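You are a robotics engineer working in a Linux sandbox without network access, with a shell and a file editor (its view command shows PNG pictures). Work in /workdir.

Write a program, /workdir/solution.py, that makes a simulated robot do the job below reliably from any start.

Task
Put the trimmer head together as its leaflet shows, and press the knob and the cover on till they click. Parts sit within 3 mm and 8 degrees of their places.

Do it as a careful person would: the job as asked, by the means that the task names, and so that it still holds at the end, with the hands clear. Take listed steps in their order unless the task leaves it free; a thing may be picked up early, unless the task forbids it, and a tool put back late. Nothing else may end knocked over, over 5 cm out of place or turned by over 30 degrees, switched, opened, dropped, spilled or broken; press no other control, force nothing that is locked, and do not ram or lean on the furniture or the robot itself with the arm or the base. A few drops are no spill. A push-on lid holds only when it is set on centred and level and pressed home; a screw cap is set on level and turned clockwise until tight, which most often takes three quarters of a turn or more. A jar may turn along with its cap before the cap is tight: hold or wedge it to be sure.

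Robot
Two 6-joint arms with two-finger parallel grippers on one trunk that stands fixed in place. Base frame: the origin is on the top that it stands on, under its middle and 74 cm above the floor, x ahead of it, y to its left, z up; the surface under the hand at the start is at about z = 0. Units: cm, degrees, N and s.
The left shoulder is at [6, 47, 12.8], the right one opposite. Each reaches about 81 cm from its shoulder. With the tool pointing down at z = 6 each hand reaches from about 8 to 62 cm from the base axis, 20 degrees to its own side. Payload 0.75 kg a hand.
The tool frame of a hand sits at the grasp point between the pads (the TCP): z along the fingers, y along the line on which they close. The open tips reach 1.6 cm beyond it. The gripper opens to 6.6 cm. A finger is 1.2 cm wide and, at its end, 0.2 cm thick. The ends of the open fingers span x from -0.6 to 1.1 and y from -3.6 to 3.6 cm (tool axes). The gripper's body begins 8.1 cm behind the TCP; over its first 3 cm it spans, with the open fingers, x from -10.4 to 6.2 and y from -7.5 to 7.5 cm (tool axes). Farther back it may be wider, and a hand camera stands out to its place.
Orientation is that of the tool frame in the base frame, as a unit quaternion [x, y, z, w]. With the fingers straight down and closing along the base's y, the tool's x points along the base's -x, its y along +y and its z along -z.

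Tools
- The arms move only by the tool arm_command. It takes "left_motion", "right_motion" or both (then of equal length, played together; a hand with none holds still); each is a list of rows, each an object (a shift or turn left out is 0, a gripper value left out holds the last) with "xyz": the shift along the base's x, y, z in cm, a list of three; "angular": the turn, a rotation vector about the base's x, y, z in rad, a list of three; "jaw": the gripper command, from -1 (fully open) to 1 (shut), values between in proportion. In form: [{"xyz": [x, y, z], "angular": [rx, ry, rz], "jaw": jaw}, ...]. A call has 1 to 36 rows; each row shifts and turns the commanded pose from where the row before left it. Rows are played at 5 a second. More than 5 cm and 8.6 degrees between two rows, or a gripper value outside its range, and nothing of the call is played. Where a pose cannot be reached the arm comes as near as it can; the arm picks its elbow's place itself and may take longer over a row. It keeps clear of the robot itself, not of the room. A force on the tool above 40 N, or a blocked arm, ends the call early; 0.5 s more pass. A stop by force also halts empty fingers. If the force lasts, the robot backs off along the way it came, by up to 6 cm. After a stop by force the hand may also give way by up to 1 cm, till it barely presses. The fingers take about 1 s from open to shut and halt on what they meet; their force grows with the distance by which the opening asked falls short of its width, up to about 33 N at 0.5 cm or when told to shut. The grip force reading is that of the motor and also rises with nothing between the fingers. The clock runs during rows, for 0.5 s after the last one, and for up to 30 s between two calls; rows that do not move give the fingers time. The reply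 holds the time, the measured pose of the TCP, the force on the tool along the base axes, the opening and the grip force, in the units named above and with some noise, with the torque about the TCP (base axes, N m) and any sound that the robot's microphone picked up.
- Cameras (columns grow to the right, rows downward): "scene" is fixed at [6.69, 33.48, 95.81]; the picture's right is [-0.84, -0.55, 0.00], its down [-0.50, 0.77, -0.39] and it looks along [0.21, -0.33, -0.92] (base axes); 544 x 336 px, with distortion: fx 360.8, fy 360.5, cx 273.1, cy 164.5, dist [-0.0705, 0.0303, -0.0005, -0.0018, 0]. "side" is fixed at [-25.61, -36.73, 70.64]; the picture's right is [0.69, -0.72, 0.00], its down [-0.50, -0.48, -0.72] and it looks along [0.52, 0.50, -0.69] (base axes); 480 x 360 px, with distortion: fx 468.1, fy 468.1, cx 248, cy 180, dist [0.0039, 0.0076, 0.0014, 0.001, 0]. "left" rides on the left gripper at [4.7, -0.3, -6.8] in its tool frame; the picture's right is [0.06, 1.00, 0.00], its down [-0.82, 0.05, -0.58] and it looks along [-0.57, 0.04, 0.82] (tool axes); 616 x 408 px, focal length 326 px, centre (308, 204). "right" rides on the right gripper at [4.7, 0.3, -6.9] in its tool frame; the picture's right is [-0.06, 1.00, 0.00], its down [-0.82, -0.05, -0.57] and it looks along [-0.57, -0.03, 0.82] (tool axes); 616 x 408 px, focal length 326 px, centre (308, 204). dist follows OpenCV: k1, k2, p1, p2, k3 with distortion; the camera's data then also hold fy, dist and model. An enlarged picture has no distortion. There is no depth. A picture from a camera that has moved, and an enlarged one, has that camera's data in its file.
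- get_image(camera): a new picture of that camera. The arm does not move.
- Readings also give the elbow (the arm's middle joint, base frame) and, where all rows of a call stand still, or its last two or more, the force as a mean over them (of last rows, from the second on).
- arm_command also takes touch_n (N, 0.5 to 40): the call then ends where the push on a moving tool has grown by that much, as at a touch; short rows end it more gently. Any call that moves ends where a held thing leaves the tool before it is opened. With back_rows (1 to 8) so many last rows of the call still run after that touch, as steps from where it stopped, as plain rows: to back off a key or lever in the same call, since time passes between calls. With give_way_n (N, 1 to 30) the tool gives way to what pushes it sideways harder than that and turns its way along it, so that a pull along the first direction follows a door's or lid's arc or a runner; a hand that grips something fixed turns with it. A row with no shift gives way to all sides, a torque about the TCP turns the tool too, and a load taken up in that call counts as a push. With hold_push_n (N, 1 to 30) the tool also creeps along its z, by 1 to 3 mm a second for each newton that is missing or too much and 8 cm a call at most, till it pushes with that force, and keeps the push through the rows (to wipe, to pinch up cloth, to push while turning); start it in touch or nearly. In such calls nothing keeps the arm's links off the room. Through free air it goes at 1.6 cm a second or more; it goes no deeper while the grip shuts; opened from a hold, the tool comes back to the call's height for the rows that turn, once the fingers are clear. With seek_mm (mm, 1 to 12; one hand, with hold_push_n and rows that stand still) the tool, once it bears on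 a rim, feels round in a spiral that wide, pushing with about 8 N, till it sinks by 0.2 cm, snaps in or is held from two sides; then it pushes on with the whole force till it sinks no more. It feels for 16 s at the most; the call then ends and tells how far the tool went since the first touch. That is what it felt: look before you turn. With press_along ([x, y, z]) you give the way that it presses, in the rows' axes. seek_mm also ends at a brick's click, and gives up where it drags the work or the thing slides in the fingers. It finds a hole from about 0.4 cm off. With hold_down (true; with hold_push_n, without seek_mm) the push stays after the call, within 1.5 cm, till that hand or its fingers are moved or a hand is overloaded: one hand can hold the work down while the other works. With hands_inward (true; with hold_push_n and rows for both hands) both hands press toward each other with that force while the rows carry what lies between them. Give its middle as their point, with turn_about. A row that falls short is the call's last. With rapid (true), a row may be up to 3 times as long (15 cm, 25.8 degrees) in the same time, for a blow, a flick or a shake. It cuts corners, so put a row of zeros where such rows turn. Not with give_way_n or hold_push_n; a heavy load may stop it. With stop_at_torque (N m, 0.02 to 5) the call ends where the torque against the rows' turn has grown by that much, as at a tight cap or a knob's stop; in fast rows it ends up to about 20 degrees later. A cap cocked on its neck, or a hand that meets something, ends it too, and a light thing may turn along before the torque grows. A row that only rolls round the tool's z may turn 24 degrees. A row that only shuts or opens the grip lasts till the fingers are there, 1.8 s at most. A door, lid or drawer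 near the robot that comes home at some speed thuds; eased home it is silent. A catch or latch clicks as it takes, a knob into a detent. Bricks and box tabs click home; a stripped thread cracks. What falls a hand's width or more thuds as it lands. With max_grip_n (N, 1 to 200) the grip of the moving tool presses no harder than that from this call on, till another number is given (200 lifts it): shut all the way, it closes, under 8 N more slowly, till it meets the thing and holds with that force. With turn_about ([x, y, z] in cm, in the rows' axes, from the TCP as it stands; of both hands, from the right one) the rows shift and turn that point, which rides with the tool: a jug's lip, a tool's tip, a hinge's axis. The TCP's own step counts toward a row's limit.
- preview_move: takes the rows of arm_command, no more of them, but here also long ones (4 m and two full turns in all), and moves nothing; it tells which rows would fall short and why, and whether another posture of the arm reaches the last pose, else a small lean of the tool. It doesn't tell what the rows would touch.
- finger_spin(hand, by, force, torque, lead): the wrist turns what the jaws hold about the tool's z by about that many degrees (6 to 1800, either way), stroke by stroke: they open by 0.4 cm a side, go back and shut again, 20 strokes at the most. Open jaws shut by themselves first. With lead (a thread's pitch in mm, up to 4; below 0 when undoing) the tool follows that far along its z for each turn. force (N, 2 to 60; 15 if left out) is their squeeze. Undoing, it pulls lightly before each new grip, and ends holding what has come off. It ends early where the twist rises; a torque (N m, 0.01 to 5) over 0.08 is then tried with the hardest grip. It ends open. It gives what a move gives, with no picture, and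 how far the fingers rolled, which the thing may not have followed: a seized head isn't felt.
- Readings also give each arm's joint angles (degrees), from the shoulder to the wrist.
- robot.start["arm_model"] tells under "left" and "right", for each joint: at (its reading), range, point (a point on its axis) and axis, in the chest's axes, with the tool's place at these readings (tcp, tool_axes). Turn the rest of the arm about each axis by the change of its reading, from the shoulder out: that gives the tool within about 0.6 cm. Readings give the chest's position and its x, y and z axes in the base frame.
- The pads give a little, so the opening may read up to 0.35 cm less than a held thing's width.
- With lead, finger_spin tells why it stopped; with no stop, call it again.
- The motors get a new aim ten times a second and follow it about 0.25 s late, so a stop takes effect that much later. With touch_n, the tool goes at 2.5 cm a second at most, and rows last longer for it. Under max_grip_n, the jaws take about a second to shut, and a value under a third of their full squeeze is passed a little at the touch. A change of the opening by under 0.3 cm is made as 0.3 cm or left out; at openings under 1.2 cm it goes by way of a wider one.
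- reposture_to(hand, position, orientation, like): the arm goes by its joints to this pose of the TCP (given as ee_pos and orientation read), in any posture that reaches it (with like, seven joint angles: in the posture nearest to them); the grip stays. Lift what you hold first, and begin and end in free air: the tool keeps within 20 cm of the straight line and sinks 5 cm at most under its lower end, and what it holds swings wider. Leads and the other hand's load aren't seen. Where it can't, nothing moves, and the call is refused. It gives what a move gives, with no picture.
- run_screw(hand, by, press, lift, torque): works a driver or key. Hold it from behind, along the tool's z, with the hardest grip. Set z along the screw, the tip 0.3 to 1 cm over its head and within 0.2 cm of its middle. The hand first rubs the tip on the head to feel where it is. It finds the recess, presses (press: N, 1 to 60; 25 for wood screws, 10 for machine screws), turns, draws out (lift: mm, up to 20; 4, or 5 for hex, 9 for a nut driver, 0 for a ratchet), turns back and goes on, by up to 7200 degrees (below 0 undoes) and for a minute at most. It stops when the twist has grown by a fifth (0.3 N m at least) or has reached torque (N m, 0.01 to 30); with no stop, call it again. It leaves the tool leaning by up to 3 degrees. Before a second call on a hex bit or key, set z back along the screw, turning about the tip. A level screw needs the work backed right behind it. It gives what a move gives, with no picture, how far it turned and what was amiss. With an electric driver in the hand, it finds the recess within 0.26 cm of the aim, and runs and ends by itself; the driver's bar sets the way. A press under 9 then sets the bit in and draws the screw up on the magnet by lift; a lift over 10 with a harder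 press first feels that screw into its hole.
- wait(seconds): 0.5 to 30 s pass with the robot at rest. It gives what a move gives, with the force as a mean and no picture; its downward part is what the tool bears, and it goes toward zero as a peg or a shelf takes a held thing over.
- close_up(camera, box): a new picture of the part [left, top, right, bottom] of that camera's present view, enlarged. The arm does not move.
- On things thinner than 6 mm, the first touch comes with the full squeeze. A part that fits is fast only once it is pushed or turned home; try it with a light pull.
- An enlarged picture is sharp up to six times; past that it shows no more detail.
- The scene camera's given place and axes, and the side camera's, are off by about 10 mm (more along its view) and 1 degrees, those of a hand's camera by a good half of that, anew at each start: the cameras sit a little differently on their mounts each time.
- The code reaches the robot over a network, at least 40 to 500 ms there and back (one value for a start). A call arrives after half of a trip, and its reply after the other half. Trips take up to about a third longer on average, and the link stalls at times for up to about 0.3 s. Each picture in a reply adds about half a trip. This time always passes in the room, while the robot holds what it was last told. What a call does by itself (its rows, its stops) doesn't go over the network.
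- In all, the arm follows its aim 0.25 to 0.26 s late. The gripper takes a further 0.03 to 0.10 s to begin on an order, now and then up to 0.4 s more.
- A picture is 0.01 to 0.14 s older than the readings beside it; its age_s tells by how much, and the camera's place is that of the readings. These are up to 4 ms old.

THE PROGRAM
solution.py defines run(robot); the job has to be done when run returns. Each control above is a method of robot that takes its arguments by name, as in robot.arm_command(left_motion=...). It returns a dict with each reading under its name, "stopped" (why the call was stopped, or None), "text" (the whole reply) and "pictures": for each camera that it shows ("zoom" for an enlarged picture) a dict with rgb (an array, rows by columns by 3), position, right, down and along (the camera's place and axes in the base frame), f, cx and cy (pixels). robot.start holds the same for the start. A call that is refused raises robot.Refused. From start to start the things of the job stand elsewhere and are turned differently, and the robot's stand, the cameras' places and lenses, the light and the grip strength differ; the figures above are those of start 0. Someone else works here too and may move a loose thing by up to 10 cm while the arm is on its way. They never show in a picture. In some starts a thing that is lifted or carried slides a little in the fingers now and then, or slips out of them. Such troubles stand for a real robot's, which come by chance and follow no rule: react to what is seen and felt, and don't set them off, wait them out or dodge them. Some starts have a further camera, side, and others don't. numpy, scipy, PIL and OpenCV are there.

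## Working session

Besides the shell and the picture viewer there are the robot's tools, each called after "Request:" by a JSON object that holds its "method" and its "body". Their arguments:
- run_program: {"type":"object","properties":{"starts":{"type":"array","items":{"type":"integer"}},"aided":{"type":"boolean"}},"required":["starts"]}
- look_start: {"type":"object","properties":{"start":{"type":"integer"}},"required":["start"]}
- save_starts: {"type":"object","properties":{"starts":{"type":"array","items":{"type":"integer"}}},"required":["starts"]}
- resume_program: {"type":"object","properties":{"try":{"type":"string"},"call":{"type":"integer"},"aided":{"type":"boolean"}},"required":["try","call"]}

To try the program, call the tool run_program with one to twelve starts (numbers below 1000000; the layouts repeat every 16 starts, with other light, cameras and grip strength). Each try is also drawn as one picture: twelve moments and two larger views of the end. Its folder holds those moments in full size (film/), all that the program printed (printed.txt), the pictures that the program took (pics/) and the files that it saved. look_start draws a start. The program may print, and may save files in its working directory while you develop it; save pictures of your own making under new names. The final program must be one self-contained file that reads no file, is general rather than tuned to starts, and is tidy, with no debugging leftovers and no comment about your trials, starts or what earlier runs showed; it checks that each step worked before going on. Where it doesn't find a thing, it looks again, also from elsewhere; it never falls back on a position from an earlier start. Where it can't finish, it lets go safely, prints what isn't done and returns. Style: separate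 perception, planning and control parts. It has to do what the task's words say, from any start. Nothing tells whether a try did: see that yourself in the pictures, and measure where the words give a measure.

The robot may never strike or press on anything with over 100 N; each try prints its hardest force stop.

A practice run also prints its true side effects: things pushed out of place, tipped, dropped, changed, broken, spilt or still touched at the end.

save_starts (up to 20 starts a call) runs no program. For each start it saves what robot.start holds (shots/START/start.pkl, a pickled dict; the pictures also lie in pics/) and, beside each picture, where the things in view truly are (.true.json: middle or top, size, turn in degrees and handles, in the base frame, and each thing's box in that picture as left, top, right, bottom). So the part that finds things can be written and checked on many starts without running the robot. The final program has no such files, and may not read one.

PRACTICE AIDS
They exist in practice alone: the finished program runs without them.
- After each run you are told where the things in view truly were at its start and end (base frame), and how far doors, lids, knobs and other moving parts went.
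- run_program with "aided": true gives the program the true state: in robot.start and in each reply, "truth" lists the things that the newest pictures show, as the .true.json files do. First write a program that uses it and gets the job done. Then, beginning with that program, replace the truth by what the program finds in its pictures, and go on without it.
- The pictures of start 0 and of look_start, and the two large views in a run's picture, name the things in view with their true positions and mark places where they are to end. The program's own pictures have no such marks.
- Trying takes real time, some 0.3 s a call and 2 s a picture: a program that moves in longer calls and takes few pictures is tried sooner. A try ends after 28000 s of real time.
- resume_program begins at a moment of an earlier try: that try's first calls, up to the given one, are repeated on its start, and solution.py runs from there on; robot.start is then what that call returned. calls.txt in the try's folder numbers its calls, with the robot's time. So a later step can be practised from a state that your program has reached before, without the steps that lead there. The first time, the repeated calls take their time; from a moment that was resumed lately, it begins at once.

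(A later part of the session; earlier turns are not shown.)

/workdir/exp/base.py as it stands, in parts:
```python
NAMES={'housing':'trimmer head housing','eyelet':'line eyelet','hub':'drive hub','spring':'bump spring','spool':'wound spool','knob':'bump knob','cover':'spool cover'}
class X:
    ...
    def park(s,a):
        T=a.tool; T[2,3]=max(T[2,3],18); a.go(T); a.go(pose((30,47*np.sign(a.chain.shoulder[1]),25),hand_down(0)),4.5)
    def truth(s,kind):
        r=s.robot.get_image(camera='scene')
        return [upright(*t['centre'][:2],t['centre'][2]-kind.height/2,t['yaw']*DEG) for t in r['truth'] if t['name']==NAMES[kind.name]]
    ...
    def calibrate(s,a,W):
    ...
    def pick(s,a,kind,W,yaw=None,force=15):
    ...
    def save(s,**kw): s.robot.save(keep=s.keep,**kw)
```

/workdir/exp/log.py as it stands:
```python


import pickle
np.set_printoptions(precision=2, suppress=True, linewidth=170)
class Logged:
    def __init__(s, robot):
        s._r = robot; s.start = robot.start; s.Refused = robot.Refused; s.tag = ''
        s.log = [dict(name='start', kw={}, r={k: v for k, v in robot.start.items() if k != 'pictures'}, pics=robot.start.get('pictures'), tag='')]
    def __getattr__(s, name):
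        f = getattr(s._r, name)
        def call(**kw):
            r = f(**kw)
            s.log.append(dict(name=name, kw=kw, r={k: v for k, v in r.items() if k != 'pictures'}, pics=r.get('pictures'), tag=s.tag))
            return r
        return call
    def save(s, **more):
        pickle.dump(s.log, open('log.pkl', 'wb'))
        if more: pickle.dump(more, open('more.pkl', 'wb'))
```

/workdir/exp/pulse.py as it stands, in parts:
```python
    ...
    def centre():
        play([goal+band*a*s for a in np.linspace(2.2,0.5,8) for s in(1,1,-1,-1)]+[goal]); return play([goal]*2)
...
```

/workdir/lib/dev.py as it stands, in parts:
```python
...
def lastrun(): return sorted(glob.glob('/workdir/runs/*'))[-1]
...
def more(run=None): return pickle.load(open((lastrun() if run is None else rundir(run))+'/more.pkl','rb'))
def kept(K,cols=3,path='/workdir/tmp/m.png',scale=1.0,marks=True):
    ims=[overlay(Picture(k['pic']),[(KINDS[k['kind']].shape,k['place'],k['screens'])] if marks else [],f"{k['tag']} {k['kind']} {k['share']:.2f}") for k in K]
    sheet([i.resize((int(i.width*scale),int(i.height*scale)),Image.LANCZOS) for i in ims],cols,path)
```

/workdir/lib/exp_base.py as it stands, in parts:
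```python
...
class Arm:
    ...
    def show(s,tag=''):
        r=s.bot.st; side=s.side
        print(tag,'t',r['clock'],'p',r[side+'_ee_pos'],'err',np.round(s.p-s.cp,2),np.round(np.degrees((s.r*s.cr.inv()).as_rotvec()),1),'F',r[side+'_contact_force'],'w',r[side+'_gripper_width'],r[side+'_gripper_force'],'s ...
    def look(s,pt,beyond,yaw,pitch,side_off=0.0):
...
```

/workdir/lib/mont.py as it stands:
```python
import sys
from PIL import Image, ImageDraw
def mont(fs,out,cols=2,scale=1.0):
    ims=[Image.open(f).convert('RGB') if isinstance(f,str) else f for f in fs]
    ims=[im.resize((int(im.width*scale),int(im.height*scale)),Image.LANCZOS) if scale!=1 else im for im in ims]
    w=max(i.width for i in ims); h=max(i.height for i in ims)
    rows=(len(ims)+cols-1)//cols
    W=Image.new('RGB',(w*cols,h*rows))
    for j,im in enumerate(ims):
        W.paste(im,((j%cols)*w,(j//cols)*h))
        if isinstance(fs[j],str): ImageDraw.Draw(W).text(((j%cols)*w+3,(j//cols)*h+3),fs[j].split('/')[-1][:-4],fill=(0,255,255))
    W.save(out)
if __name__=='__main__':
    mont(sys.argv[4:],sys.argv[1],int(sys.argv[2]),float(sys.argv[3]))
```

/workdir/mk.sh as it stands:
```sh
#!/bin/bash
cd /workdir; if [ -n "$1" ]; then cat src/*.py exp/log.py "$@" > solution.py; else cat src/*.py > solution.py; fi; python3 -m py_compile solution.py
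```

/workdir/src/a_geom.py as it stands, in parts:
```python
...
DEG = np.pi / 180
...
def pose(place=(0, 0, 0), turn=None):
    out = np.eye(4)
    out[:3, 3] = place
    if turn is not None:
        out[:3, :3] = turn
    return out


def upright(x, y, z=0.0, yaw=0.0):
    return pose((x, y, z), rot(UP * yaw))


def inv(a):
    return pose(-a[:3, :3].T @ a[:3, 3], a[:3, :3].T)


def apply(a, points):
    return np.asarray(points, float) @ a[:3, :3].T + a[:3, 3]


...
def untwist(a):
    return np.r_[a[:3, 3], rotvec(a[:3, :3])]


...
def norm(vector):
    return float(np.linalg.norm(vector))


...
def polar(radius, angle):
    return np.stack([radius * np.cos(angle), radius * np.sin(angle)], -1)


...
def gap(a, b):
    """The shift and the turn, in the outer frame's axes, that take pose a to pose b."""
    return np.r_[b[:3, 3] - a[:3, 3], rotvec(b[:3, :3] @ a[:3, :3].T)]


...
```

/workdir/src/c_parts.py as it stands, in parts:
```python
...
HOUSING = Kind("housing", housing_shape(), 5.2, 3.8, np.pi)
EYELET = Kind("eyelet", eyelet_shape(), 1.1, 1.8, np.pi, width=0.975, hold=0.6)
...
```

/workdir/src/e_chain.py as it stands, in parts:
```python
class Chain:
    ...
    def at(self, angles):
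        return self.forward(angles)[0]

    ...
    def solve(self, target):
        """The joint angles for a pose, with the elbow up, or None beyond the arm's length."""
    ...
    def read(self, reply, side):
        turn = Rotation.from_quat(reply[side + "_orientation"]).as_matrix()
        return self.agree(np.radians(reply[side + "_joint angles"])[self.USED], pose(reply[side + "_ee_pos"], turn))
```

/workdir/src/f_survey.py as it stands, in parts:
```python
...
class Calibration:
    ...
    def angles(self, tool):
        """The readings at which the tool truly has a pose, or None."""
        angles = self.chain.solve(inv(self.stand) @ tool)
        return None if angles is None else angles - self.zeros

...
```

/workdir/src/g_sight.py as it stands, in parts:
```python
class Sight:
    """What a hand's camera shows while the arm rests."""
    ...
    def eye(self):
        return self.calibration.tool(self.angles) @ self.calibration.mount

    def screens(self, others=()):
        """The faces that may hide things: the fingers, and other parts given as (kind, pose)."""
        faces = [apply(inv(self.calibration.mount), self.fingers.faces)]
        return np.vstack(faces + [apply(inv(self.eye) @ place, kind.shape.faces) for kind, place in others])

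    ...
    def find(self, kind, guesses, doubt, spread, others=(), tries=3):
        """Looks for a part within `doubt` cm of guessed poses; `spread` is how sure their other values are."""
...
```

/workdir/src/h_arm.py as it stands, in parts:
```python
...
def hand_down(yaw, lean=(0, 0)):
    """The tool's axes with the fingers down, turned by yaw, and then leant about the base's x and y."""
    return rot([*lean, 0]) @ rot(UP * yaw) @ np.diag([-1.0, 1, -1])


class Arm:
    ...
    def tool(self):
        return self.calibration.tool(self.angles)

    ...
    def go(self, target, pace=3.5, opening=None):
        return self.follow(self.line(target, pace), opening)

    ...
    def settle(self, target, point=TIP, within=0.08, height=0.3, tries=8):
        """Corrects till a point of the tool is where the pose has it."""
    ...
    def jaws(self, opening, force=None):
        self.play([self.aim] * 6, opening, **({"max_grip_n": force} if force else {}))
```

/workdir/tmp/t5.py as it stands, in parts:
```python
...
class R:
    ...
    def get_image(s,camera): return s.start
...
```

```bash
cd /workdir && cat > exp/ins.py <<'E'
def rec(s,kind,S,f,others=()):
    s.keep.append(dict(tag=s.robot.tag,kind=kind.name,pic=dict(rgb=S.last.rgb,f=S.last.focal[0],cx=S.last.centre[0]+.5,cy=S.last.centre[1]+.5,position=np.zeros(3),right=[1,0,0],down=[0,1,0],along=[0,0,1]),place=f.place,eye=S.eye,screens=S.screens(others),share=f.share))
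def both(s,a,kind,hold,H,inside=(),doubt=.5):
    S=Sight(a); W=a.tool@hold; ins=[(k,H@p) for k,p in inside]
    f=S.find(HOUSING,[H],doubt,[1,1,.03,.003,.003,.1],[(kind,W)]+ins); rec(s,HOUSING,S,f,[(kind,W)]+ins); H2=S.eye@f.place
    ins=[(k,H2@p) for k,p in inside]
    g=S.find(kind,[W],.15,[.05,.05,.05,.01,.01,.01] ,[(HOUSING,H2)]+ins); rec(s,kind,S,g,[(HOUSING,H2)]+ins); W2=S.eye@g.place
    print('  both',round(f.share,2),f.count,gap(H,H2)[:3],gap(H,H2)[3:]/DEG,'|',round(g.share,2),g.count,gap(W,W2)[:3],gap(W,W2)[3:]/DEG)
    return H2,inv(a.tool)@W2
def rel(a,hold,seat):
    d=untwist(inv(seat)@a.tool@hold); return f'{d[:3]} {d[3:]/DEG}'
def tell(x):
    r=x.robot.get_image(camera='scene')
    for t in r['truth']:
        if t['name'] in NAMES.values(): print('   T',t['name'],t['centre'],t['yaw'],t['tilt'])
def eyelet(x,a,W,st,side):
    hold,W=x.pick(a,EYELET,W); H=st.place; x.robot.tag='ins eyelet'
    opts=[pose((4.85*side,0,2.0))@upright(0,0,0,y) for y in(0,np.pi)]
    cost=lambda p:abs(a.calibration.angles(H@p@inv(hold))[5])
    p=min(opts,key=cost); pt=hold[:3,3]
    T=lambda up:pose((0,0,up))@H@p@inv(hold)
    a.go(T(8)); H,hold=both(x,a,EYELET,hold,H,doubt=1)
    a.go(T(2.6),1); a.settle(T(2.6),pt,.1); H,hold=both(x,a,EYELET,hold,H)
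    for k in range(8):
        a.go(T(2.05),.3); ok=a.settle(T(2.05),pt,.035,.12,12); print(' settled',ok,rel(a,hold,H@p))
        H,hold=both(x,a,EYELET,hold,H,doubt=.3); print(' seen   ',rel(a,hold,H@p))
        a.go(T(1.4),.15); print(' down   ',rel(a,hold,H@p),a.reply[a.side+'_contact_force'],a.reply['text'][-80:])
        z=(inv(H@p)@a.tool@hold)[2,3]
        if z<1.62: break
        a.bias[:]=0; a.go(T(2.4),.5)
    H,hold=both(x,a,EYELET,hold,H,doubt=.3); print(' seen   ',rel(a,hold,H@p))
    a.go(T(-.2),.3); print(' home   ',rel(a,hold,H@p),a.reply[a.side+'_contact_force'])
    H,hold=both(x,a,EYELET,hold,H,doubt=.3); print(' seen   ',rel(a,hold,H@p))
    a.jaws(2.2); a.go(T(6),1); st.place=H; tell(x)
def run(robot):
    x=X(robot); L,R=x.arms['left'],x.arms['right']
    try:
        st=x.calibrate(L,x.truth(HOUSING)[0]); x.park(L); x.calibrate(R,st); x.park(R)
        E=sorted(x.truth(EYELET),key=lambda w:w[1,3])
        d=lambda side:norm(apply(st.place,(4.85*side,0,0))[:2]-L.chain.shoulder[:2]); near=min((1,-1),key=d)
        eyelet(x,L,E[1],st,near); x.park(L)
        eyelet(x,R,E[0],st,-near); x.park(R); tell(x)
    finally: x.save()
E
./mk.sh exp/base.py exp/ins.py
```

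```text
(no output)
```

Request:
{"method": "run_program", "body": {"starts": [4], "aided": true}}

```text
start 4: the program ran to its end; ended at 254 s after 169 calls; force stops 0; side effects: none; picture: runs/016_start4/film.png
truly, at the start (base frame, cm): trimmer head housing middle [28.9, -2.7, 1.9], turned 167.0 degrees; line eyelet middle [38.9, 3.0, 0.9], turned 13.0 degrees; line eyelet middle [16.6, 0.7, 0.9], turned 161.0 degrees; drive hub middle [38.4, -2.6, 1.1], turned 50.0 degrees; bump spring middle [31.7, 19.2, 1.3], turned 47.0 degrees; wound spool middle [21.9, 33.1, 2.2], turned -98.0 degrees; bump knob middle [18.4, -18.6, 1.4], turned -133.0 degrees; spool cover middle [53.3, -20.0, 1.3], turned 67.0 degrees; trimmer head leaflet middle [65.7, 12.3, 13.3], turned -79.0 degrees
truly, at the end (base frame, cm): trimmer head housing middle [28.9, -2.6, 1.9], turned 165.0 degrees; line eyelet middle [24.2, -1.3, 2.9], turned -15.0 degrees; line eyelet middle [16.6, 0.7, 0.9], turned 161.0 degrees; drive hub middle [38.4, -2.6, 1.1], turned 50.0 degrees; bump spring middle [31.7, 19.2, 1.3], turned 47.0 degrees; wound spool middle [21.9, 33.1, 2.2], turned -98.0 degrees; bump knob middle [18.4, -18.6, 1.4], turned -133.0 degrees; spool cover middle [53.3, -20.0, 1.3], turned 67.0 degrees
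] [ 0.02 -0.01  0.42] | 0.84 341 [-0.   -0.01  0.01] [-0.02 -0.17 -0.01]
 seen    [ 0.03 -0.   -0.05] [-0.58 -0.1  -0.38]
   T trimmer head housing [28.9, -2.6, 1.9] 165.0 0
   T line eyelet [24.2, -1.3, 2.9] -15.0 0
   T line eyelet [16.6, 0.7, 0.9] 161.0 0
   T drive hub [38.4, -2.6, 1.1] 50.0 0
   T bump spring [31.7, 19.2, 1.3] 47.0 0
   T wound spool [21.9, 33.1, 2.2] -98.0 0
   T bump knob [18.4, -18.6, 1.4] -133.0 0
   T spool cover [53.3, -20.0, 1.3] 67.0 0
  see eyelet 0.74 248 [ 0.17  0.18 -0.01] [0.   0.04 0.95]
  see eyelet 0.77 308 [ 0.01  0.01 -0.03] [-0.02  0.04 -0.15]
  down miss [ -0.82   3.99 -10.09]
  see eyelet 0.75 311 [-0.    0.01 -0.02] [-0.03  0.    0.01]
  width 0.0 18.2 [ -0.75   3.94 -10.06]
  see eyelet 0.74 372 [-0.    0.02 -0.02] [-0.06 -0.01 -0.05]
  hold [-2.89  2.3  12.37]
  see eyelet 0.75 372 [ 0.    0.   -0.02] [-0.05  0.    0.01]
  both 0.8 589 [-0.02 -0.05  0.01] [-0.05  0.08  0.08] | 0.17 374 [-0.09 -0.05 -0.03] [ 0.33 -0.4   0.09]
  both 0.79 560 [-0.01  0.02 -0.01] [-0.02  0.06  0.08] | 0.27 372 [-0.23  0.06  0.  ] [0.3  1.05 1.48]
 settled True [ 0.02 -0.02  1.96] [ 0.16  0.12 -0.19]
  both 0.8 549 [ 0.01 -0.    0.  ] [-0.02 -0.04 -0.14] | 0.32 372 [-0.21  0.02 -0.01] [0.33 1.   1.93]
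 seen    [0.24 0.   1.94] [ 0.08 -0.97  1.88]
 down    [0.06 0.09 1.3 ] [ 0.35 -0.03  0.15] [5.6, 7.5, 0.7] .01, 0.0, 12.81]
chest axes: [[1.0, 0.0, 0.0], [0.0, 1.0, 0.0], [0.0, 0.0, 1.0]]
  both 0.79 523 [-0.   -0.01  0.01] [-0.01  0.02  0.22] | 0.35 366 [-0.19  0.02 -0.01] [0.18 0.07 1.06]
 seen    [0.25 0.13 1.28] [ 0.18 -0.12  0.98]
 home    [ 0.21  0.12 -0.31] [ 0.31 -0.19  0.39] [-2.2, -2.4, 0.6]
  both 0.79 516 [-0.01 -0.02  0.01] [-0.01  0.04 -0.02] | 0.3 285 [-0.02  0.13  0.05] [-0.53 -0.28  0.43]
 seen    [ 0.26 -0.03 -0.26] [0.74 0.26 0.83]
   T trimmer head housing [28.9, -2.6, 1.9] 165.0 0
   T line eyelet [24.2, -1.3, 2.9] -15.0 0
   T line eyelet [16.6, 0.7, 0.9] 161.0 0
   T drive hub [38.4, -2.6, 1.1] 50.0 0
   T bump spring [31.7, 19.2, 1.3] 47.0 0
   T wound spool [21.9, 33.1, 2.2] -98.0 0
   T bump knob [18.4, -18.6, 1.4] -133.0 0
   T spool cover [53.3, -20.0, 1.3] 67.0 0
   T trimmer head housing [28.9, -2.6, 1.9] 165.0 0
   T line eyelet [24.2, -1.3, 2.9] -15.0 0
   T line eyelet [16.6, 0.7, 0.9] 161.0 0
   T drive hub [38.4, -2.6, 1.1] 50.0 0
   T bump spring [31.7, 19.2, 1.3] 47.0 0
   T wound spool [21.9, 33.1, 2.2] -98.0 0
   T bump knob [18.4, -18.6, 1.4] -133.0 0
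   T spool cover [53.3, -20.0, 1.3] 67.0 0
```

```bash
cd /workdir && head -60 runs/016_start4/printed.txt | cut -c1-200; python3 - <<'E'
exec(open('/workdir/lib/dev.py').read())
L=pickle.load(open(lastrun()+'/log.pkl','rb'))
for i,e in enumerate(L):
    if e['name']=='arm_command' and ('reach' in e['r']['text'] or e['r']['stopped']): print(i,e['tag'],e['r']['text'][:400])
K=more()['keep']; K=[k for k in K if k['tag']=='ins eyelet'][:12]; kept(K[2:],3,scale=0.85)
E
```

```text
left cal 0.8 [ 0.07  0.36 -0.1   0.01  0.01  0.03]
left cal 0.82 [-0.15 -0.23  0.05 -0.    0.01 -0.01]
skip view
left cal 0.83 [ 0.04 -0.04  0.03 -0.   -0.    0.  ]
left cal 0.81 [ 0.04 -0.04  0.03 -0.    0.   -0.  ]
left [-0.    0.1  -0.07 -0.21 -0.69 -2.  ]
right cal 0.82 [ 1.24 -1.05 -0.35 -0.06 -0.06 -0.01]
right cal 0.81 [ 0.03  0.11 -0.03 -0.   -0.   -0.  ]
right cal 0.84 [0.07 0.02 0.06 0.   0.   0.  ]
skip view
right cal 0.82 [-0.01 -0.01  0.01 -0.    0.   -0.  ]
right [-1.27 -0.35  0.48  4.39 -1.26 -2.08]
  see eyelet 0.77 241 [ 0.26  0.22 -0.01] [ 0.07 -0.34 -0.2 ]
  see eyelet 0.82 329 [-0.  0. -0.] [-0.12  0.17 -0.21]
  down miss [ 0.08 -0.29  0.09]
  see eyelet 0.82 357 [-0.    0.02 -0.01] [-0.18  0.07  0.01]
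  width 0.88 14.9 [-0.02  0.01  0.03]
  see eyelet 0.82 356 [-0.04 -0.03  0.01] [-0.14  0.04 -0.35]
  hold [ 0.32 -0.05  2.19]
  see eyelet 0.78 355 [0.03 0.01 0.02] [-0.06  0.13 -0.18]
  both 0.82 343 [-0.01 -0.01 -0.03] [-0.06  0.09 -0.02] | 0.83 377 [-0.02 -0.04 -0.04] [ 0.07  0.26 -0.09]
  both 0.8 225 [-0.01  0.01  0.02] [ 0.   -0.05 -0.01] | 0.83 383 [-0.01  0.03 -0.05] [-0.29  0.17 -0.03]
 settled False [ 0.15 -0.21  2.44] [-0.55 -0.06 -0.28]
  both 0.81 221 [ 0.01  0.02 -0.01] [ 0.04 -0.01 -0.04] | 0.84 384 [ 0.   -0.02  0.03] [-0.35  0.05  0.02]
 seen    [ 0.16 -0.25  2.48] [-0.95 -0.1  -0.22]
 down    [ 0.13 -0.13  1.72] [-0.53  0.07 -0.22] [-3.5, 9.0, 1.5] .01, 0.0, 12.81]
chest axes: [[1.0, 0.0, 0.0], [0.0, 1.0, 0.0], [0.0, 0.0, 1.0]]
 settled True [-0.    0.03  2.02] [-0.09  0.46 -0.21]
  both 0.79 199 [0.01 0.02 0.01] [ 0.04 -0.04  0.02] | 0.83 405 [ 0.01 -0.12  0.03] [-0.03 -0.18 -0.1 ]
 seen    [ 0.03 -0.11  2.04] [-0.13  0.31 -0.33]
 down    [-0.03  0.17  1.24] [0.13 0.2  0.01] [-1.5, 2.2, -0.8] .01, 0.0, 12.81]
chest axes: [[1.0, 0.0, 0.0], [0.0, 1.0, 0.0], [0.0, 0.0, 1.0]]
  both 0.8 219 [ 0.    0.14 -0.01] [-0.01 -0.01 -1.64] | 0.83 372 [ 0.01  0.1  -0.  ] [-0.5   0.19  0.13]
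 seen    [-0.02 -0.01  1.25] [-0.39  0.28  1.77]
 home    [ 0.07 -0.04 -0.04] [-0.58  0.06  0.04] [-1.7, 2.5, 2.8]
  both 0.83 204 [ 0.03 -0.03  0.01] [ 0.02 -0.01  0.42] | 0.84 341 [-0.   -0.01  0.01] [-0.02 -0.17 -0.01]
 seen    [ 0.03 -0.   -0.05] [-0.58 -0.1  -0.38]
   T trimmer head housing [28.9, -2.6, 1.9] 165.0 0
   T line eyelet [24.2, -1.3, 2.9] -15.0 0
   T line eyelet [16.6, 0.7, 0.9] 161.0 0
   T drive hub [38.4, -2.6, 1.1] 50.0 0
   T bump spring [31.7, 19.2, 1.3] 47.0 0
   T wound spool [21.9, 33.1, 2.2] -98.0 0
   T bump knob [18.4, -18.6, 1.4] -133.0 0
   T spool cover [53.3, -20.0, 1.3] 67.0 0
  see eyelet 0.74 248 [ 0.17  0.18 -0.01] [0.   0.04 0.95]
  see eyelet 0.77 308 [ 0.01  0.01 -0.03] [-0.02  0.04 -0.15]
  down miss [ -0.82   3.99 -10.09]
  see eyelet 0.75 311 [-0.    0.01 -0.02] [-0.03  0.    0.01]
  width 0.0 18.2 [ -0.75   3.94 -10.06]
  see eyelet 0.74 372 [-0.    0.02 -0.02] [-0.06 -0.01 -0.05]
  hold [-2.89  2.3  12.37]
  see eyelet 0.75 372 [ 0.    0.   -0.02] [-0.05  0.    0.01]
  both 0.8 589 [-0.02 -0.05  0.01] [-0.05  0.08  0.08] | 0.17 374 [-0.09 -0.05 -0.03] [ 0.33 -0.4   0.09]
  both 0.79 560 [-0.01  0.02 -0.01] [-0.02  0.06  0.08] | 0.27 372 [-0.23  0.06  0.  ] [0.3  1.05 1.48]
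 settled True [ 0.02 -0.02  1.96] [ 0.16  0.12 -0.19]
  both 0.8 549 [ 0.01 -0.    0.  ] [-0.02 -0.04 -0.14] | 0.32 372 [-0.21  0.02 -0.01] [0.33 1.   1.93]
 seen    [0.24 0.   1.94] [ 0.08 -0.97  1.88]
 down    [0.06 0.09 1.3 ] [ 0.35 -0.03  0.15] [5.6, 7.5, 0.7] .01, 0.0, 12.81]
chest axes: [[1.0, 0.0, 0.0], [0.0, 1.0, 0.0], [0.0, 0.0, 1.0]]
97 pick eyelet clock: 166.3
left_ee_pos: [29.88, 46.87, 24.92]
left_orientation: [-0.019, 1.0, -0.001, -0.005]
left_contact_force: [-4.1, -1.4, -4.2]
left_ft_torque: [0.05, -0.09, 0.08]
left_gripper_width: 2.17
left_gripper_force: 0.1
left_joint angles: [0.2, -22.2, 0.0, 108.3, 0.1, 94.6, 2.4]
left_elbow: [0.2, 46.99, 42.79]
right_ee_pos: [18.07, -3.16, 12.09]
right_orientation: [-0.538, 0.842, -0.032, 0.021]
ri
100 pick eyelet clock: 169.0
left_ee_pos: [29.9, 46.87, 24.95]
left_orientation: [-0.019, 1.0, -0.001, -0.004]
left_contact_force: [-2.9, 0.1, -3.6]
left_ft_torque: [0.05, -0.08, 0.09]
left_gripper_width: 2.17
left_gripper_force: 0.0
left_joint angles: [0.2, -22.2, 0.0, 108.2, 0.1, 94.6, 2.4]
left_elbow: [0.2, 46.99, 42.79]
right_ee_pos: [18.1, -3.05, 12.11]
right_orientation: [-0.538, 0.842, -0.035, 0.021]
right
101 pick eyelet clock: 170.0
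left_ee_pos: [29.9, 46.87, 24.96]
left_orientation: [-0.019, 1.0, -0.001, -0.004]
left_contact_force: [-2.0, -0.5, -1.9]
left_ft_torque: [0.03, -0.05, 0.07]
left_gripper_width: 2.17
left_gripper_force: 0.0
left_joint angles: [0.2, -22.2, 0.0, 108.2, 0.1, 94.6, 2.4]
left_elbow: [0.2, 46.99, 42.79]
right_ee_pos: [18.1, -3.03, 12.12]
right_orientation: [-0.538, 0.842, -0.035, 0.022]
righ
102 pick eyelet clock: 171.0
left_ee_pos: [29.91, 46.87, 24.97]
left_orientation: [-0.019, 1.0, -0.001, -0.004]
left_contact_force: [-2.5, 0.2, -2.0]
left_ft_torque: [0.03, -0.08, 0.11]
left_gripper_width: 2.17
left_gripper_force: 0.1
left_joint angles: [0.2, -22.2, 0.0, 108.2, 0.1, 94.6, 2.4]
left_elbow: [0.2, 46.99, 42.79]
right_ee_pos: [18.1, -3.01, 12.13]
right_orientation: [-0.539, 0.841, -0.035, 0.022]
righ
103 pick eyelet clock: 172.0
left_ee_pos: [29.91, 46.89, 24.97]
left_orientation: [-0.019, 1.0, -0.001, -0.004]
left_contact_force: [-1.8, -1.1, -1.4]
left_ft_torque: [0.0, -0.07, 0.09]
left_gripper_width: 2.17
left_gripper_force: 0.0
left_joint angles: [0.2, -22.2, 0.0, 108.2, 0.1, 94.6, 2.4]
left_elbow: [0.2, 46.99, 42.79]
right_ee_pos: [18.1, -3.0, 12.13]
right_orientation: [-0.539, 0.841, -0.035, 0.022]
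right
104 pick eyelet clock: 173.0
left_ee_pos: [29.92, 46.89, 24.98]
left_orientation: [-0.019, 1.0, -0.001, -0.004]
left_contact_force: [-1.6, -0.4, -2.7]
left_ft_torque: [0.03, -0.04, 0.11]
left_gripper_width: 2.17
left_gripper_force: 0.1
left_joint angles: [0.2, -22.2, 0.0, 108.1, 0.1, 94.6, 2.4]
left_elbow: [0.2, 46.99, 42.79]
right_ee_pos: [18.09, -2.97, 12.13]
right_orientation: [-0.539, 0.841, -0.035, 0.022]
ri
105 pick eyelet clock: 174.0
left_ee_pos: [29.93, 46.89, 24.98]
left_orientation: [-0.019, 1.0, -0.001, -0.004]
left_contact_force: [-2.3, -1.2, -1.9]
left_ft_torque: [0.02, -0.08, 0.11]
left_gripper_width: 2.17
left_gripper_force: 0.0
left_joint angles: [0.2, -22.2, 0.0, 108.1, 0.1, 94.6, 2.4]
left_elbow: [0.2, 46.99, 42.79]
right_ee_pos: [18.09, -2.96, 12.14]
right_orientation: [-0.539, 0.841, -0.034, 0.022]
ri
106 pick eyelet clock: 175.0
left_ee_pos: [29.93, 46.89, 24.99]
left_orientation: [-0.019, 1.0, -0.001, -0.004]
left_contact_force: [-0.9, -0.6, -2.7]
left_ft_torque: [0.03, -0.04, 0.08]
left_gripper_width: 2.17
left_gripper_force: 0.1
left_joint angles: [0.2, -22.2, 0.0, 108.1, 0.1, 94.6, 2.4]
left_elbow: [0.2, 46.99, 42.79]
right_ee_pos: [18.09, -2.94, 12.14]
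right_orientation: [-0.539, 0.841, -0.033, 0.022]
ri
107 pick eyelet clock: 176.1
left_ee_pos: [29.93, 46.89, 25.0]
left_orientation: [-0.019, 1.0, -0.001, -0.004]
left_contact_force: [-2.0, -0.2, -1.9]
left_ft_torque: [0.01, -0.06, 0.07]
left_gripper_width: 2.17
left_gripper_force: 0.1
left_joint angles: [0.2, -22.2, 0.0, 108.1, 0.1, 94.6, 2.4]
left_elbow: [0.2, 46.99, 42.79]
right_ee_pos: [18.09, -2.93, 12.14]
right_orientation: [-0.539, 0.841, -0.033, 0.022]
rig
108 pick eyelet clock: 177.1
left_ee_pos: [29.94, 46.89, 25.0]
left_orientation: [-0.019, 1.0, -0.001, -0.003]
left_contact_force: [-1.8, -0.6, -0.9]
left_ft_torque: [-0.01, -0.03, 0.05]
left_gripper_width: 2.17
left_gripper_force: 0.0
left_joint angles: [0.2, -22.2, 0.0, 108.1, 0.1, 94.6, 2.4]
left_elbow: [0.2, 46.99, 42.79]
right_ee_pos: [18.08, -2.93, 12.13]
right_orientation: [-0.539, 0.841, -0.033, 0.022]
ri
111 pick eyelet clock: 179.2
left_ee_pos: [29.95, 46.9, 25.01]
left_orientation: [-0.019, 1.0, -0.001, -0.003]
left_contact_force: [-1.9, 0.9, -0.2]
left_ft_torque: [0.01, -0.02, 0.04]
left_gripper_width: 2.17
left_gripper_force: 0.1
left_joint angles: [0.2, -22.2, 0.0, 108.1, 0.1, 94.6, 2.4]
left_elbow: [0.2, 46.99, 42.79]
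right_ee_pos: [18.07, -2.92, 12.13]
right_orientation: [-0.539, 0.841, -0.033, 0.022]
righ
112 pick eyelet clock: 180.2
left_ee_pos: [29.95, 46.9, 25.02]
left_orientation: [-0.019, 1.0, -0.001, -0.003]
left_contact_force: [-1.5, -1.2, -1.5]
left_ft_torque: [0.05, -0.05, 0.04]
left_gripper_width: 2.17
left_gripper_force: 0.0
left_joint angles: [0.2, -22.2, 0.0, 108.1, 0.1, 94.6, 2.4]
left_elbow: [0.2, 46.99, 42.79]
right_ee_pos: [18.07, -2.91, 12.13]
right_orientation: [-0.54, 0.841, -0.033, 0.022]
righ
113 pick eyelet clock: 181.2
left_ee_pos: [29.95, 46.9, 25.02]
left_orientation: [-0.019, 1.0, -0.001, -0.003]
left_contact_force: [-1.6, -0.1, -2.0]
left_ft_torque: [0.0, -0.05, 0.08]
left_gripper_width: 2.17
left_gripper_force: 0.1
left_joint angles: [0.2, -22.2, 0.0, 108.0, 0.1, 94.6, 2.4]
left_elbow: [0.2, 46.99, 42.79]
right_ee_pos: [18.07, -2.91, 12.13]
right_orientation: [-0.54, 0.841, -0.033, 0.022]
right
114 pick eyelet clock: 182.2
left_ee_pos: [29.95, 46.9, 25.02]
left_orientation: [-0.019, 1.0, -0.001, -0.003]
left_contact_force: [-1.1, -0.9, -1.3]
left_ft_torque: [0.02, -0.04, 0.07]
left_gripper_width: 2.17
left_gripper_force: 0.0
left_joint angles: [0.2, -22.2, 0.0, 108.0, 0.1, 94.6, 2.3]
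left_elbow: [0.2, 46.99, 42.79]
right_ee_pos: [18.06, -2.9, 12.12]
right_orientation: [-0.54, 0.841, -0.033, 0.022]
right
115 pick eyelet clock: 183.4
left_ee_pos: [29.96, 46.89, 25.03]
left_orientation: [-0.019, 1.0, -0.001, -0.003]
left_contact_force: [-1.1, -0.3, -1.1]
left_ft_torque: [0.06, -0.06, 0.07]
left_gripper_width: 2.17
left_gripper_force: 0.1
left_joint angles: [0.2, -22.2, 0.0, 108.0, 0.1, 94.6, 2.3]
left_elbow: [0.2, 46.99, 42.79]
right_ee_pos: [18.06, -2.9, 12.12]
right_orientation: [-0.54, 0.841, -0.033, 0.022]
righ
116 pick eyelet clock: 184.4
left_ee_pos: [29.96, 46.89, 25.03]
left_orientation: [-0.019, 1.0, -0.001, -0.003]
left_contact_force: [-1.3, -1.1, -1.4]
left_ft_torque: [0.05, -0.05, 0.12]
left_gripper_width: 2.17
left_gripper_force: 0.1
left_joint angles: [0.2, -22.2, 0.0, 108.0, 0.1, 94.6, 2.3]
left_elbow: [0.2, 46.99, 42.79]
right_ee_pos: [18.05, -2.89, 12.12]
right_orientation: [-0.54, 0.841, -0.033, 0.022]
rig
117 pick eyelet clock: 185.4
left_ee_pos: [29.96, 46.89, 25.03]
left_orientation: [-0.019, 1.0, -0.001, -0.003]
left_contact_force: [0.1, -1.1, -1.1]
left_ft_torque: [0.0, -0.09, 0.08]
left_gripper_width: 2.17
left_gripper_force: 0.0
left_joint angles: [0.2, -22.2, 0.0, 108.0, 0.1, 94.6, 2.3]
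left_elbow: [0.2, 46.99, 42.79]
right_ee_pos: [18.05, -2.89, 12.12]
right_orientation: [-0.54, 0.841, -0.033, 0.022]
right
118 pick eyelet clock: 186.4
left_ee_pos: [29.96, 46.89, 25.04]
left_orientation: [-0.019, 1.0, -0.001, -0.003]
left_contact_force: [-1.2, -0.3, -0.9]
left_ft_torque: [-0.01, -0.01, 0.09]
left_gripper_width: 2.17
left_gripper_force: 0.0
left_joint angles: [0.2, -22.2, 0.0, 108.0, 0.1, 94.6, 2.3]
left_elbow: [0.2, 46.99, 42.79]
right_ee_pos: [18.05, -2.88, 12.11]
right_orientation: [-0.54, 0.841, -0.033, 0.022]
ri
119 pick eyelet clock: 187.5
left_ee_pos: [29.97, 46.89, 25.04]
left_orientation: [-0.019, 1.0, -0.001, -0.003]
left_contact_force: [-0.7, -1.0, -1.2]
left_ft_torque: [0.02, -0.03, 0.09]
left_gripper_width: 2.17
left_gripper_force: 0.0
left_joint angles: [0.2, -22.2, 0.0, 108.0, 0.1, 94.6, 2.3]
left_elbow: [0.2, 46.99, 42.79]
right_ee_pos: [18.05, -2.88, 12.11]
right_orientation: [-0.54, 0.841, -0.033, 0.022]
rig
125 pick eyelet clock: 194.1
left_ee_pos: [29.97, 46.9, 25.05]
left_orientation: [-0.019, 1.0, -0.001, -0.003]
left_contact_force: [-1.5, -0.1, -0.5]
left_ft_torque: [0.02, -0.02, 0.07]
left_gripper_width: 2.17
left_gripper_force: 0.0
left_joint angles: [0.1, -22.2, 0.0, 108.0, 0.1, 94.6, 2.3]
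left_elbow: [0.2, 46.99, 42.79]
right_ee_pos: [18.0, -2.86, 12.11]
right_orientation: [-0.541, 0.84, -0.033, 0.022]
right
```

View /workdir/tmp/m.png

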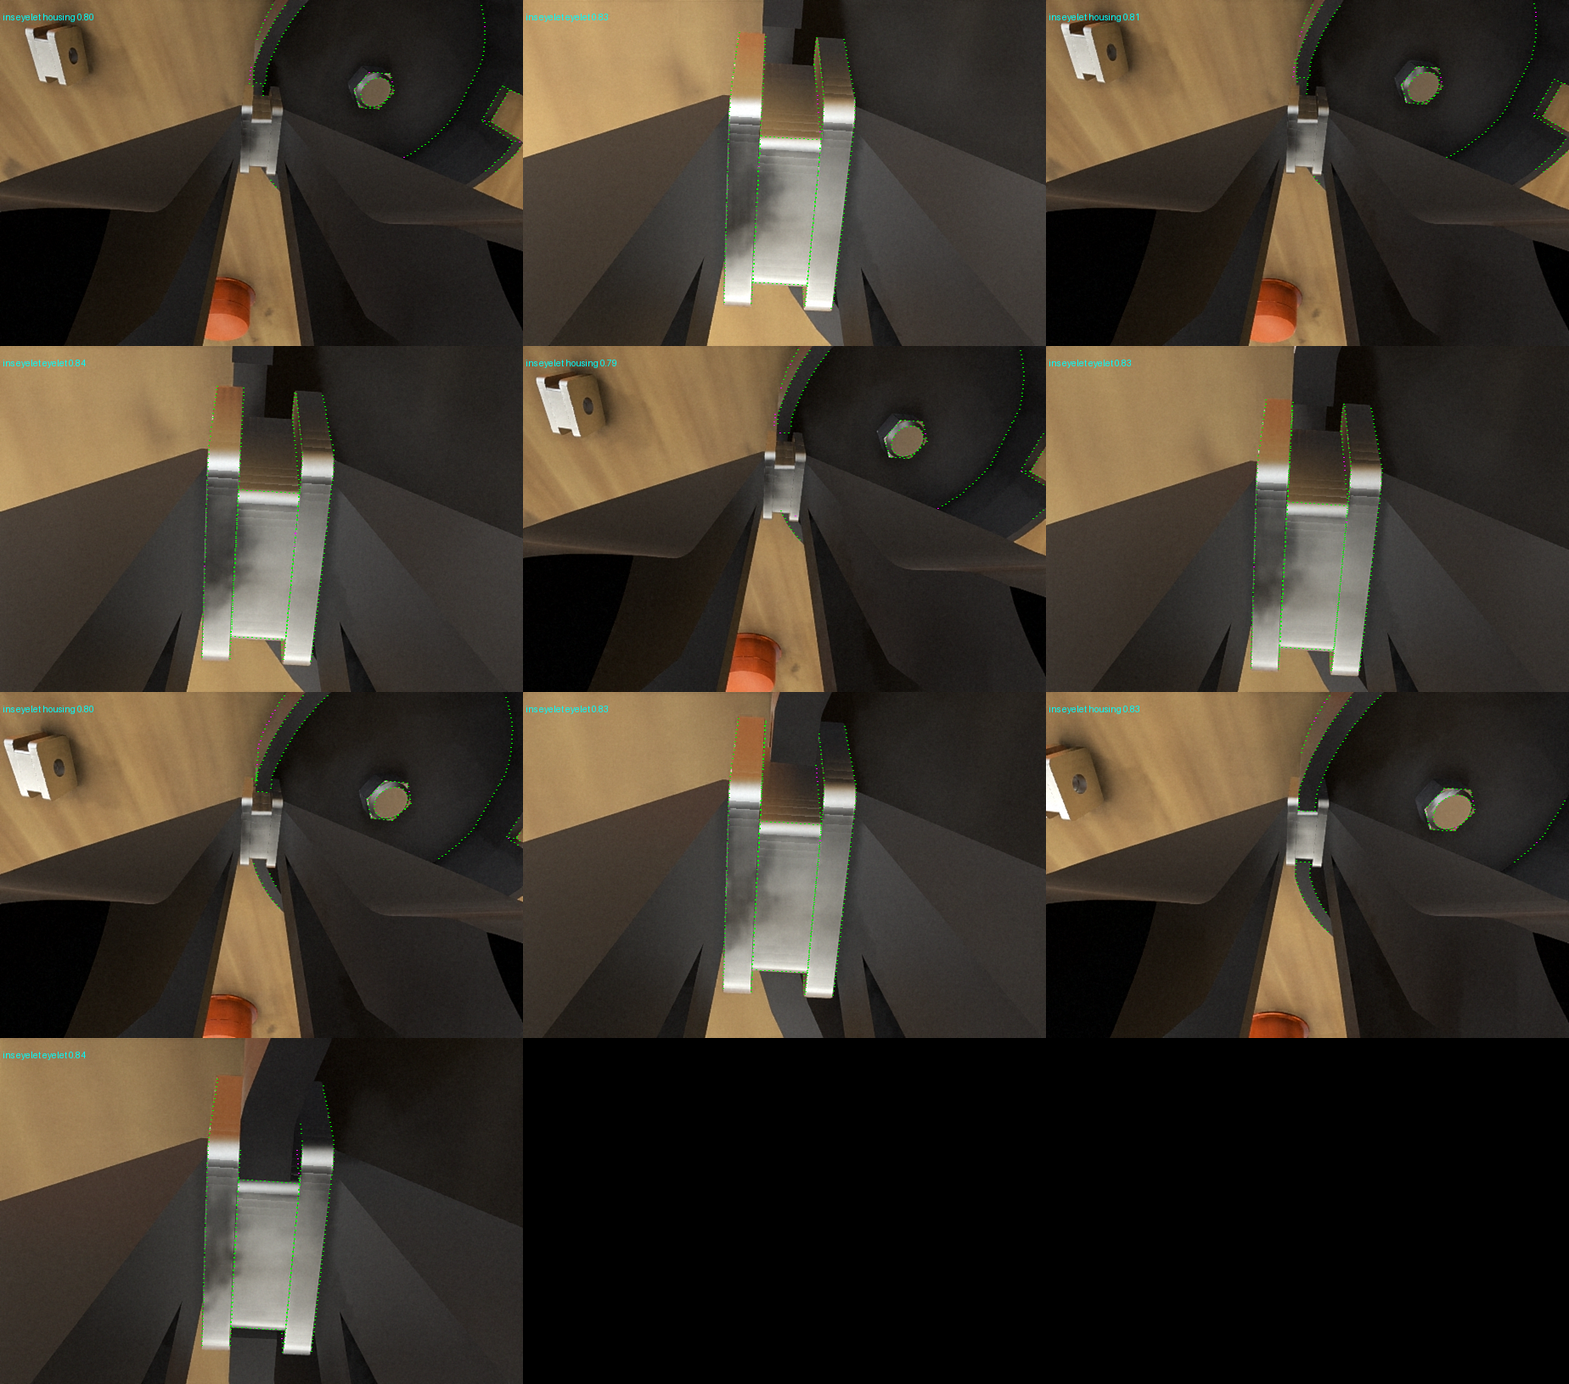

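```bash
cd /workdir && python3 - <<'E'
exec(open('/workdir/lib/dev.py').read())
L=pickle.load(open(lastrun()+'/log.pkl','rb'))
for i in (97,100): print([l for l in L[i]['r']['text'].split('\n') if not re.match(r'(left|right)_|chest|clock',l)], L[i]['r']['right_joint angles'],L[i]['r']['right_elbow'])
print(L[97]['kw'])
print(L[0]['r'].keys()); print(L[0]['r']['arm_model']['right'].keys())
E
```

```text
["right hand out of reach, approached as far as the arm can: row 15 (row 15: the arm would meet the robot's body; short by 0.5 cm and 1.0 degrees)", "right joints allow a turn about the tool's z of: [160.0, -60.0]"] [76.5, 21.4, 0.0, 81.3, -4.4, 78.3, 12.3] [9.79, -31.0, 38.6]
["right hand out of reach, approached as far as the arm can: row 1 (row 1: the arm would meet the robot's body; short by 2.0 cm and 2.0 degrees)", "right joints allow a turn about the tool's z of: [160.0, -60.0]"] [76.6, 21.7, 0.0, 80.7, -4.6, 78.7, 12.3] [9.89, -30.8, 38.5]
{'right_motion': [{'xyz': [-1.28317854623322, 3.917324335880039, -1.0477686118054237], 'angular': [0.0010810673287129124, -0.012339317277570984, 0.10481898190545551], 'jaw': -1.0}, {'xyz': [-0.8377631967365176, 3.741969420952067, -1.0785425835381233], 'angular': [0.0016668912051395397, -0.004812155445357121, 0.10011481610174656]}, {'xyz': [-0.6982411795860699, 3.8348348819519913, -1.4796340889619728], 'angular': [-0.005988969068691788, 0.01178063776577943, 0.0992530913638919]}, {'xyz': [-0.8942804673689153, 3.725799597196577, -1.0419107625326092], 'angular': [0.0019873863204474236, -0.003691586952327854, 0.09762572740503253]}, {'xyz': [-0.7453588908900706, 3.821188079118702, -0.7020888750336667], 'angular': [0.009226524915915895, -0.009903560946277439, 0.0951510265546858]}, {'xyz': [-0.9331550045024919, 3.556144382434976, -0.9784541797135802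], 'angular': [0.0016843399943163014, -0.0009583072053167631, 0.09187067424970852]}, {'xyz': [-0.9270716844100875, 3.4050008917562025, -0.9355375823832475], 'angular': [0.000944272686092537, -0.000169973521995934, 0.08786021325004777]}, {'xyz': [-0.904833499334643, 3.229878988359122, -0.8860888319833577], 'angular': [0.00021061740953220903, 0.00027486854699483874, 0.08323024939238377]}, {'xyz': [-0.8683351432235682, 3.0354314343677835, -0.8309692685742789], 'angular': [-0.00041433931120214853, 0.00045264092390193003, 0.07808107903684326]}, {'xyz': [-0.8201360592129348, 2.8247021220233357, -0.7710783586388317], 'angular': [-0.000890270269319781, 0.0004565659538578435, 0.07249461348260561]}, {'xyz': [-0.7626548351199816, 2.5996678514014384, -0.7072416397081156], 'angular': [-0.0012137119726820965, 0.00036685011132612394, 0.06653527310833071]}, {'xyz': [-0.6978779851915711, 2.361745603429604, -0.6401636338797516], 'angular': [-0.0013987875117978392, 0.000241795683580565, 0.06025551942984315]}, {'xyz': [-0.6273359560302261, 2.112140489336756, -0.570423987226576], 'angular': [-0.001465821307160456, 0.00011879677902486276, 0.05370151946733378]}, {'xyz': [-0.5521828349939035, 1.8520433263091327, -0.49849412176668295], 'angular': [-0.0014357359577333757, 1.863834306104413e-05, 0.04691712168863132]}, {'xyz': [-0.47329742322527935, 1.582720984373843, -0.42476006378622344], 'angular': [-0.0013278044626100956, -4.99003772276579e-05, 0.03994578990198016]}, {'xyz': [-0.3913739596483161, 1.3055385287027335, -0.34954520799496436], 'angular': [-0.0011590450495527229, -8.612825162851021e-05, 0.03283065090756756]}, {'xyz': [-0.3069957005148787, 1.0219399535318807, -0.27313158297022255], 'angular': [-0.000944267000754843, -9.43070203400393e-05, 0.025612929289174018]}, {'xyz': [-0.220693295046118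, 0.7334058936285892, -0.19577970647611664], 'angular': [-0.0006962846746625154, -8.1139732739244e-05, 0.018329229898576632]}, {'xyz': [-0.1329893910813773, 0.4414052038717031, -0.11774612341814361], 'angular': [-0.0004261442705784268, -5.3813320373903365e-05, 0.011008620621510794]}, {'xyz': [-0.044426535274819656, 0.14735980146946304, -0.03929561094197709], 'angular': [-0.0001434059402919765, -1.8743349698344727e-05, 0.0036710833522206067]}, {'xyz': [0.0001722538130515261, -0.0001152206701284797, 1.492463505314845e-05], 'angular': [0.0020934685567855628, -0.0002503799235598172, -0.026094901682430838]}, {'xyz': [-0.0001722538130515261, 0.0001152206701284797, -1.492463505314845e-05], 'angular': [-0.0020934685567807706, 0.00025037992355983913, 0.02609490168243084]}]}
dict_keys(['stopped', 'text', 'clock', 'left_ee_pos', 'left_orientation', 'left_contact_force', 'left_ft_torque', 'left_gripper_width', 'left_gripper_force', 'left_joint angles', 'left_elbow', 'right_ee_pos', 'right_orientation', 'right_contact_force', 'right_ft_torque', 'right_gripper_width', 'right_gripper_force', 'right_joint angles', 'right_elbow', 'chest position', 'chest axes', 'truth', 'arm_model'])
dict_keys(['at', 'range', 'point', 'axis', 'slides', 'tcp', 'tool_axes'])
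```

View /workdir/runs/016_start4/film.png

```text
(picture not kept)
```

```bash
cd /workdir && cat > exp/scan.py <<'E'
def run(robot):
    x=X(robot); L,R=x.arms['left'],x.arms['right']
    print(robot.start['arm_model']['left']['range'], L.chain.wrist)
    def pv(a,T):
        q=a.chain.solve(T)
        if q is None: return None
        rows=[]; cur=a.aim
        for s in np.linspace(0,1,7)[1:]:
            n=a.aim+s*(q-a.aim); st=gap(a.chain.at(cur),a.chain.at(n)); cur=n
            rows.append({'xyz':st[:3].tolist(),'angular':st[3:].tolist()})
        return robot.preview_move(**{a.side+'_motion':rows})['text']
    for a,sg in((L,1),(R,-1)):
      for z in (3,15):
        print(a.side,z)
        for r in(12,16,20,25,35,45,55):
            out=''
            for w in(-100,-80,-60,60,70,74,76,78,82,90,100,120):
                p=a.chain.shoulder[:2]+polar(r,-sg*w*DEG); t=pv(a,pose((*p,z),hand_down(-sg*w*DEG)))
                out+='  -  ' if t is None else '  X  ' if 'fall short' in t else '  .  '
                if a is L and z==3 and r==35 and w in(78,90): print(t)
            print(r,out)
    x.save()
E
./mk.sh exp/base.py exp/scan.py
```

```text
(no output)
```

Request:
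{"method": "run_program", "body": {"starts": [4], "aided": true}}

```text
start 4: the program ran to its end; ended at 113 s after 342 calls; force stops 0; side effects: none; picture: runs/017_start4/film.png
truly, at the start (base frame, cm): trimmer head housing middle [28.9, -2.7, 1.9], turned 167.0 degrees; line eyelet middle [38.9, 3.0, 0.9], turned 13.0 degrees; line eyelet middle [16.6, 0.7, 0.9], turned 161.0 degrees; drive hub middle [38.4, -2.6, 1.1], turned 50.0 degrees; bump spring middle [31.7, 19.2, 1.3], turned 47.0 degrees; wound spool middle [21.9, 33.1, 2.2], turned -98.0 degrees; bump knob middle [18.4, -18.6, 1.4], turned -133.0 degrees; spool cover middle [53.3, -20.0, 1.3], turned 67.0 degrees; trimmer head leaflet middle [65.7, 12.3, 13.3], turned -79.0 degrees
truly, at the end (base frame, cm): trimmer head housing middle [28.9, -2.7, 1.9], turned 167.0 degrees; line eyelet middle [38.9, 3.0, 0.9], turned 13.0 degrees; line eyelet middle [16.6, 0.7, 0.9], turned 161.0 degrees; drive hub middle [38.4, -2.6, 1.1], turned 50.0 degrees; bump spring middle [31.7, 19.2, 1.3], turned 47.0 degrees; wound spool middle [21.9, 33.1, 2.2], turned -98.0 degrees; bump knob middle [18.4, -18.6, 1.4], turned -133.0 degrees; spool cover middle [53.3, -20.0, 1.3], turned 67.0 degrees
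[[-175.0, 175.0], [-104.0, 70.0], [0.0, 0.0], [2.0, 178.0], [-175.0, 175.0], [-105.0, 126.0], [-175.0, 175.0]] [ -0.02  -0.   -19.97]
left 3
12   X    X    X    X    X    X    X    X    X    X    X    X  
16   X    X    .    .    .    .    .    X    X    X    X    X  
20   X    X    .    .    .    .    .    X    X    X    X    X  
25   X    X    .    .    .    .    .    X    X    X    X    X  
left hand would fall short: row 6 (row 6: the arm would meet the robot's body; short by 0.8 cm and 1.0 degrees; no clear posture reaches the last pose from here; it does with the tool turned by [-3.0, 15.0, 0.0] degrees about the base axes)
left hand would fall short: row 6 (row 6: the arm would meet the robot's body; short by 8.9 cm and 14.0 degrees; no clear posture reaches the last pose from here; it does with the tool turned by [0.0, 30.0, 0.0] degrees about the base axes)
35   X    X    .    .    .    .    .    X    X    X    X    X  
45   X    X    .    .    .    .    .    X    X    X    X    X  
55   X    X    .    .    .    .    .    X    X    X    X    X  
left 15
12   X    X    .    .    .    .    .    .    X    X    X    X  
16   X    X    .    .    .    .    .    X    X    X    X    X  
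20   X    X    .    .    .    .    .    X    X    X    X    X  
25   X    X    .    .    .    .    .    X    X    X    X    X  
35   X    X    .    .    .    .    .    X    X    X    X    X  
45   X    X    .    .    .    .    .    X    X    X    X    X  
55   X    X    .    .    .    .    .    X    X    X    X    X  
right 3
12   X    X    X    X    X    X    X    X    X    X    X    X  
16   X    X    .    .    .    .    .    X    X    X    X    X  
20   X    X    .    .    .    .    .    X    X    X    X    X  
25   X    X    .    .    .    .    .    X    X    X    X    X  
35   X    X    .    .    .    .    .    X    X    X    X    X  
45   X    X    .    .    .    .    .    X    X    X    X    X  
55   X    X    .    .    .    .    .    X    X    X    X    X  
right 15
12   X    X    .    .    .    .    .    .    X    X    X    X  
16   X    X    .    .    .    .    .    X    X    X    X    X  
20   X    X    .    .    .    .    .    X    X    X    X    X  
25   X    X    .    .    .    .    .    X    X    X    X    X  
35   X    X    .    .    .    .    .    X    X    X    X    X  
45   X    X    .    .    .    .    .    X    X    X    X    X  
55   X    X    .    .    .    .    .    X    X    X    X    X
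```

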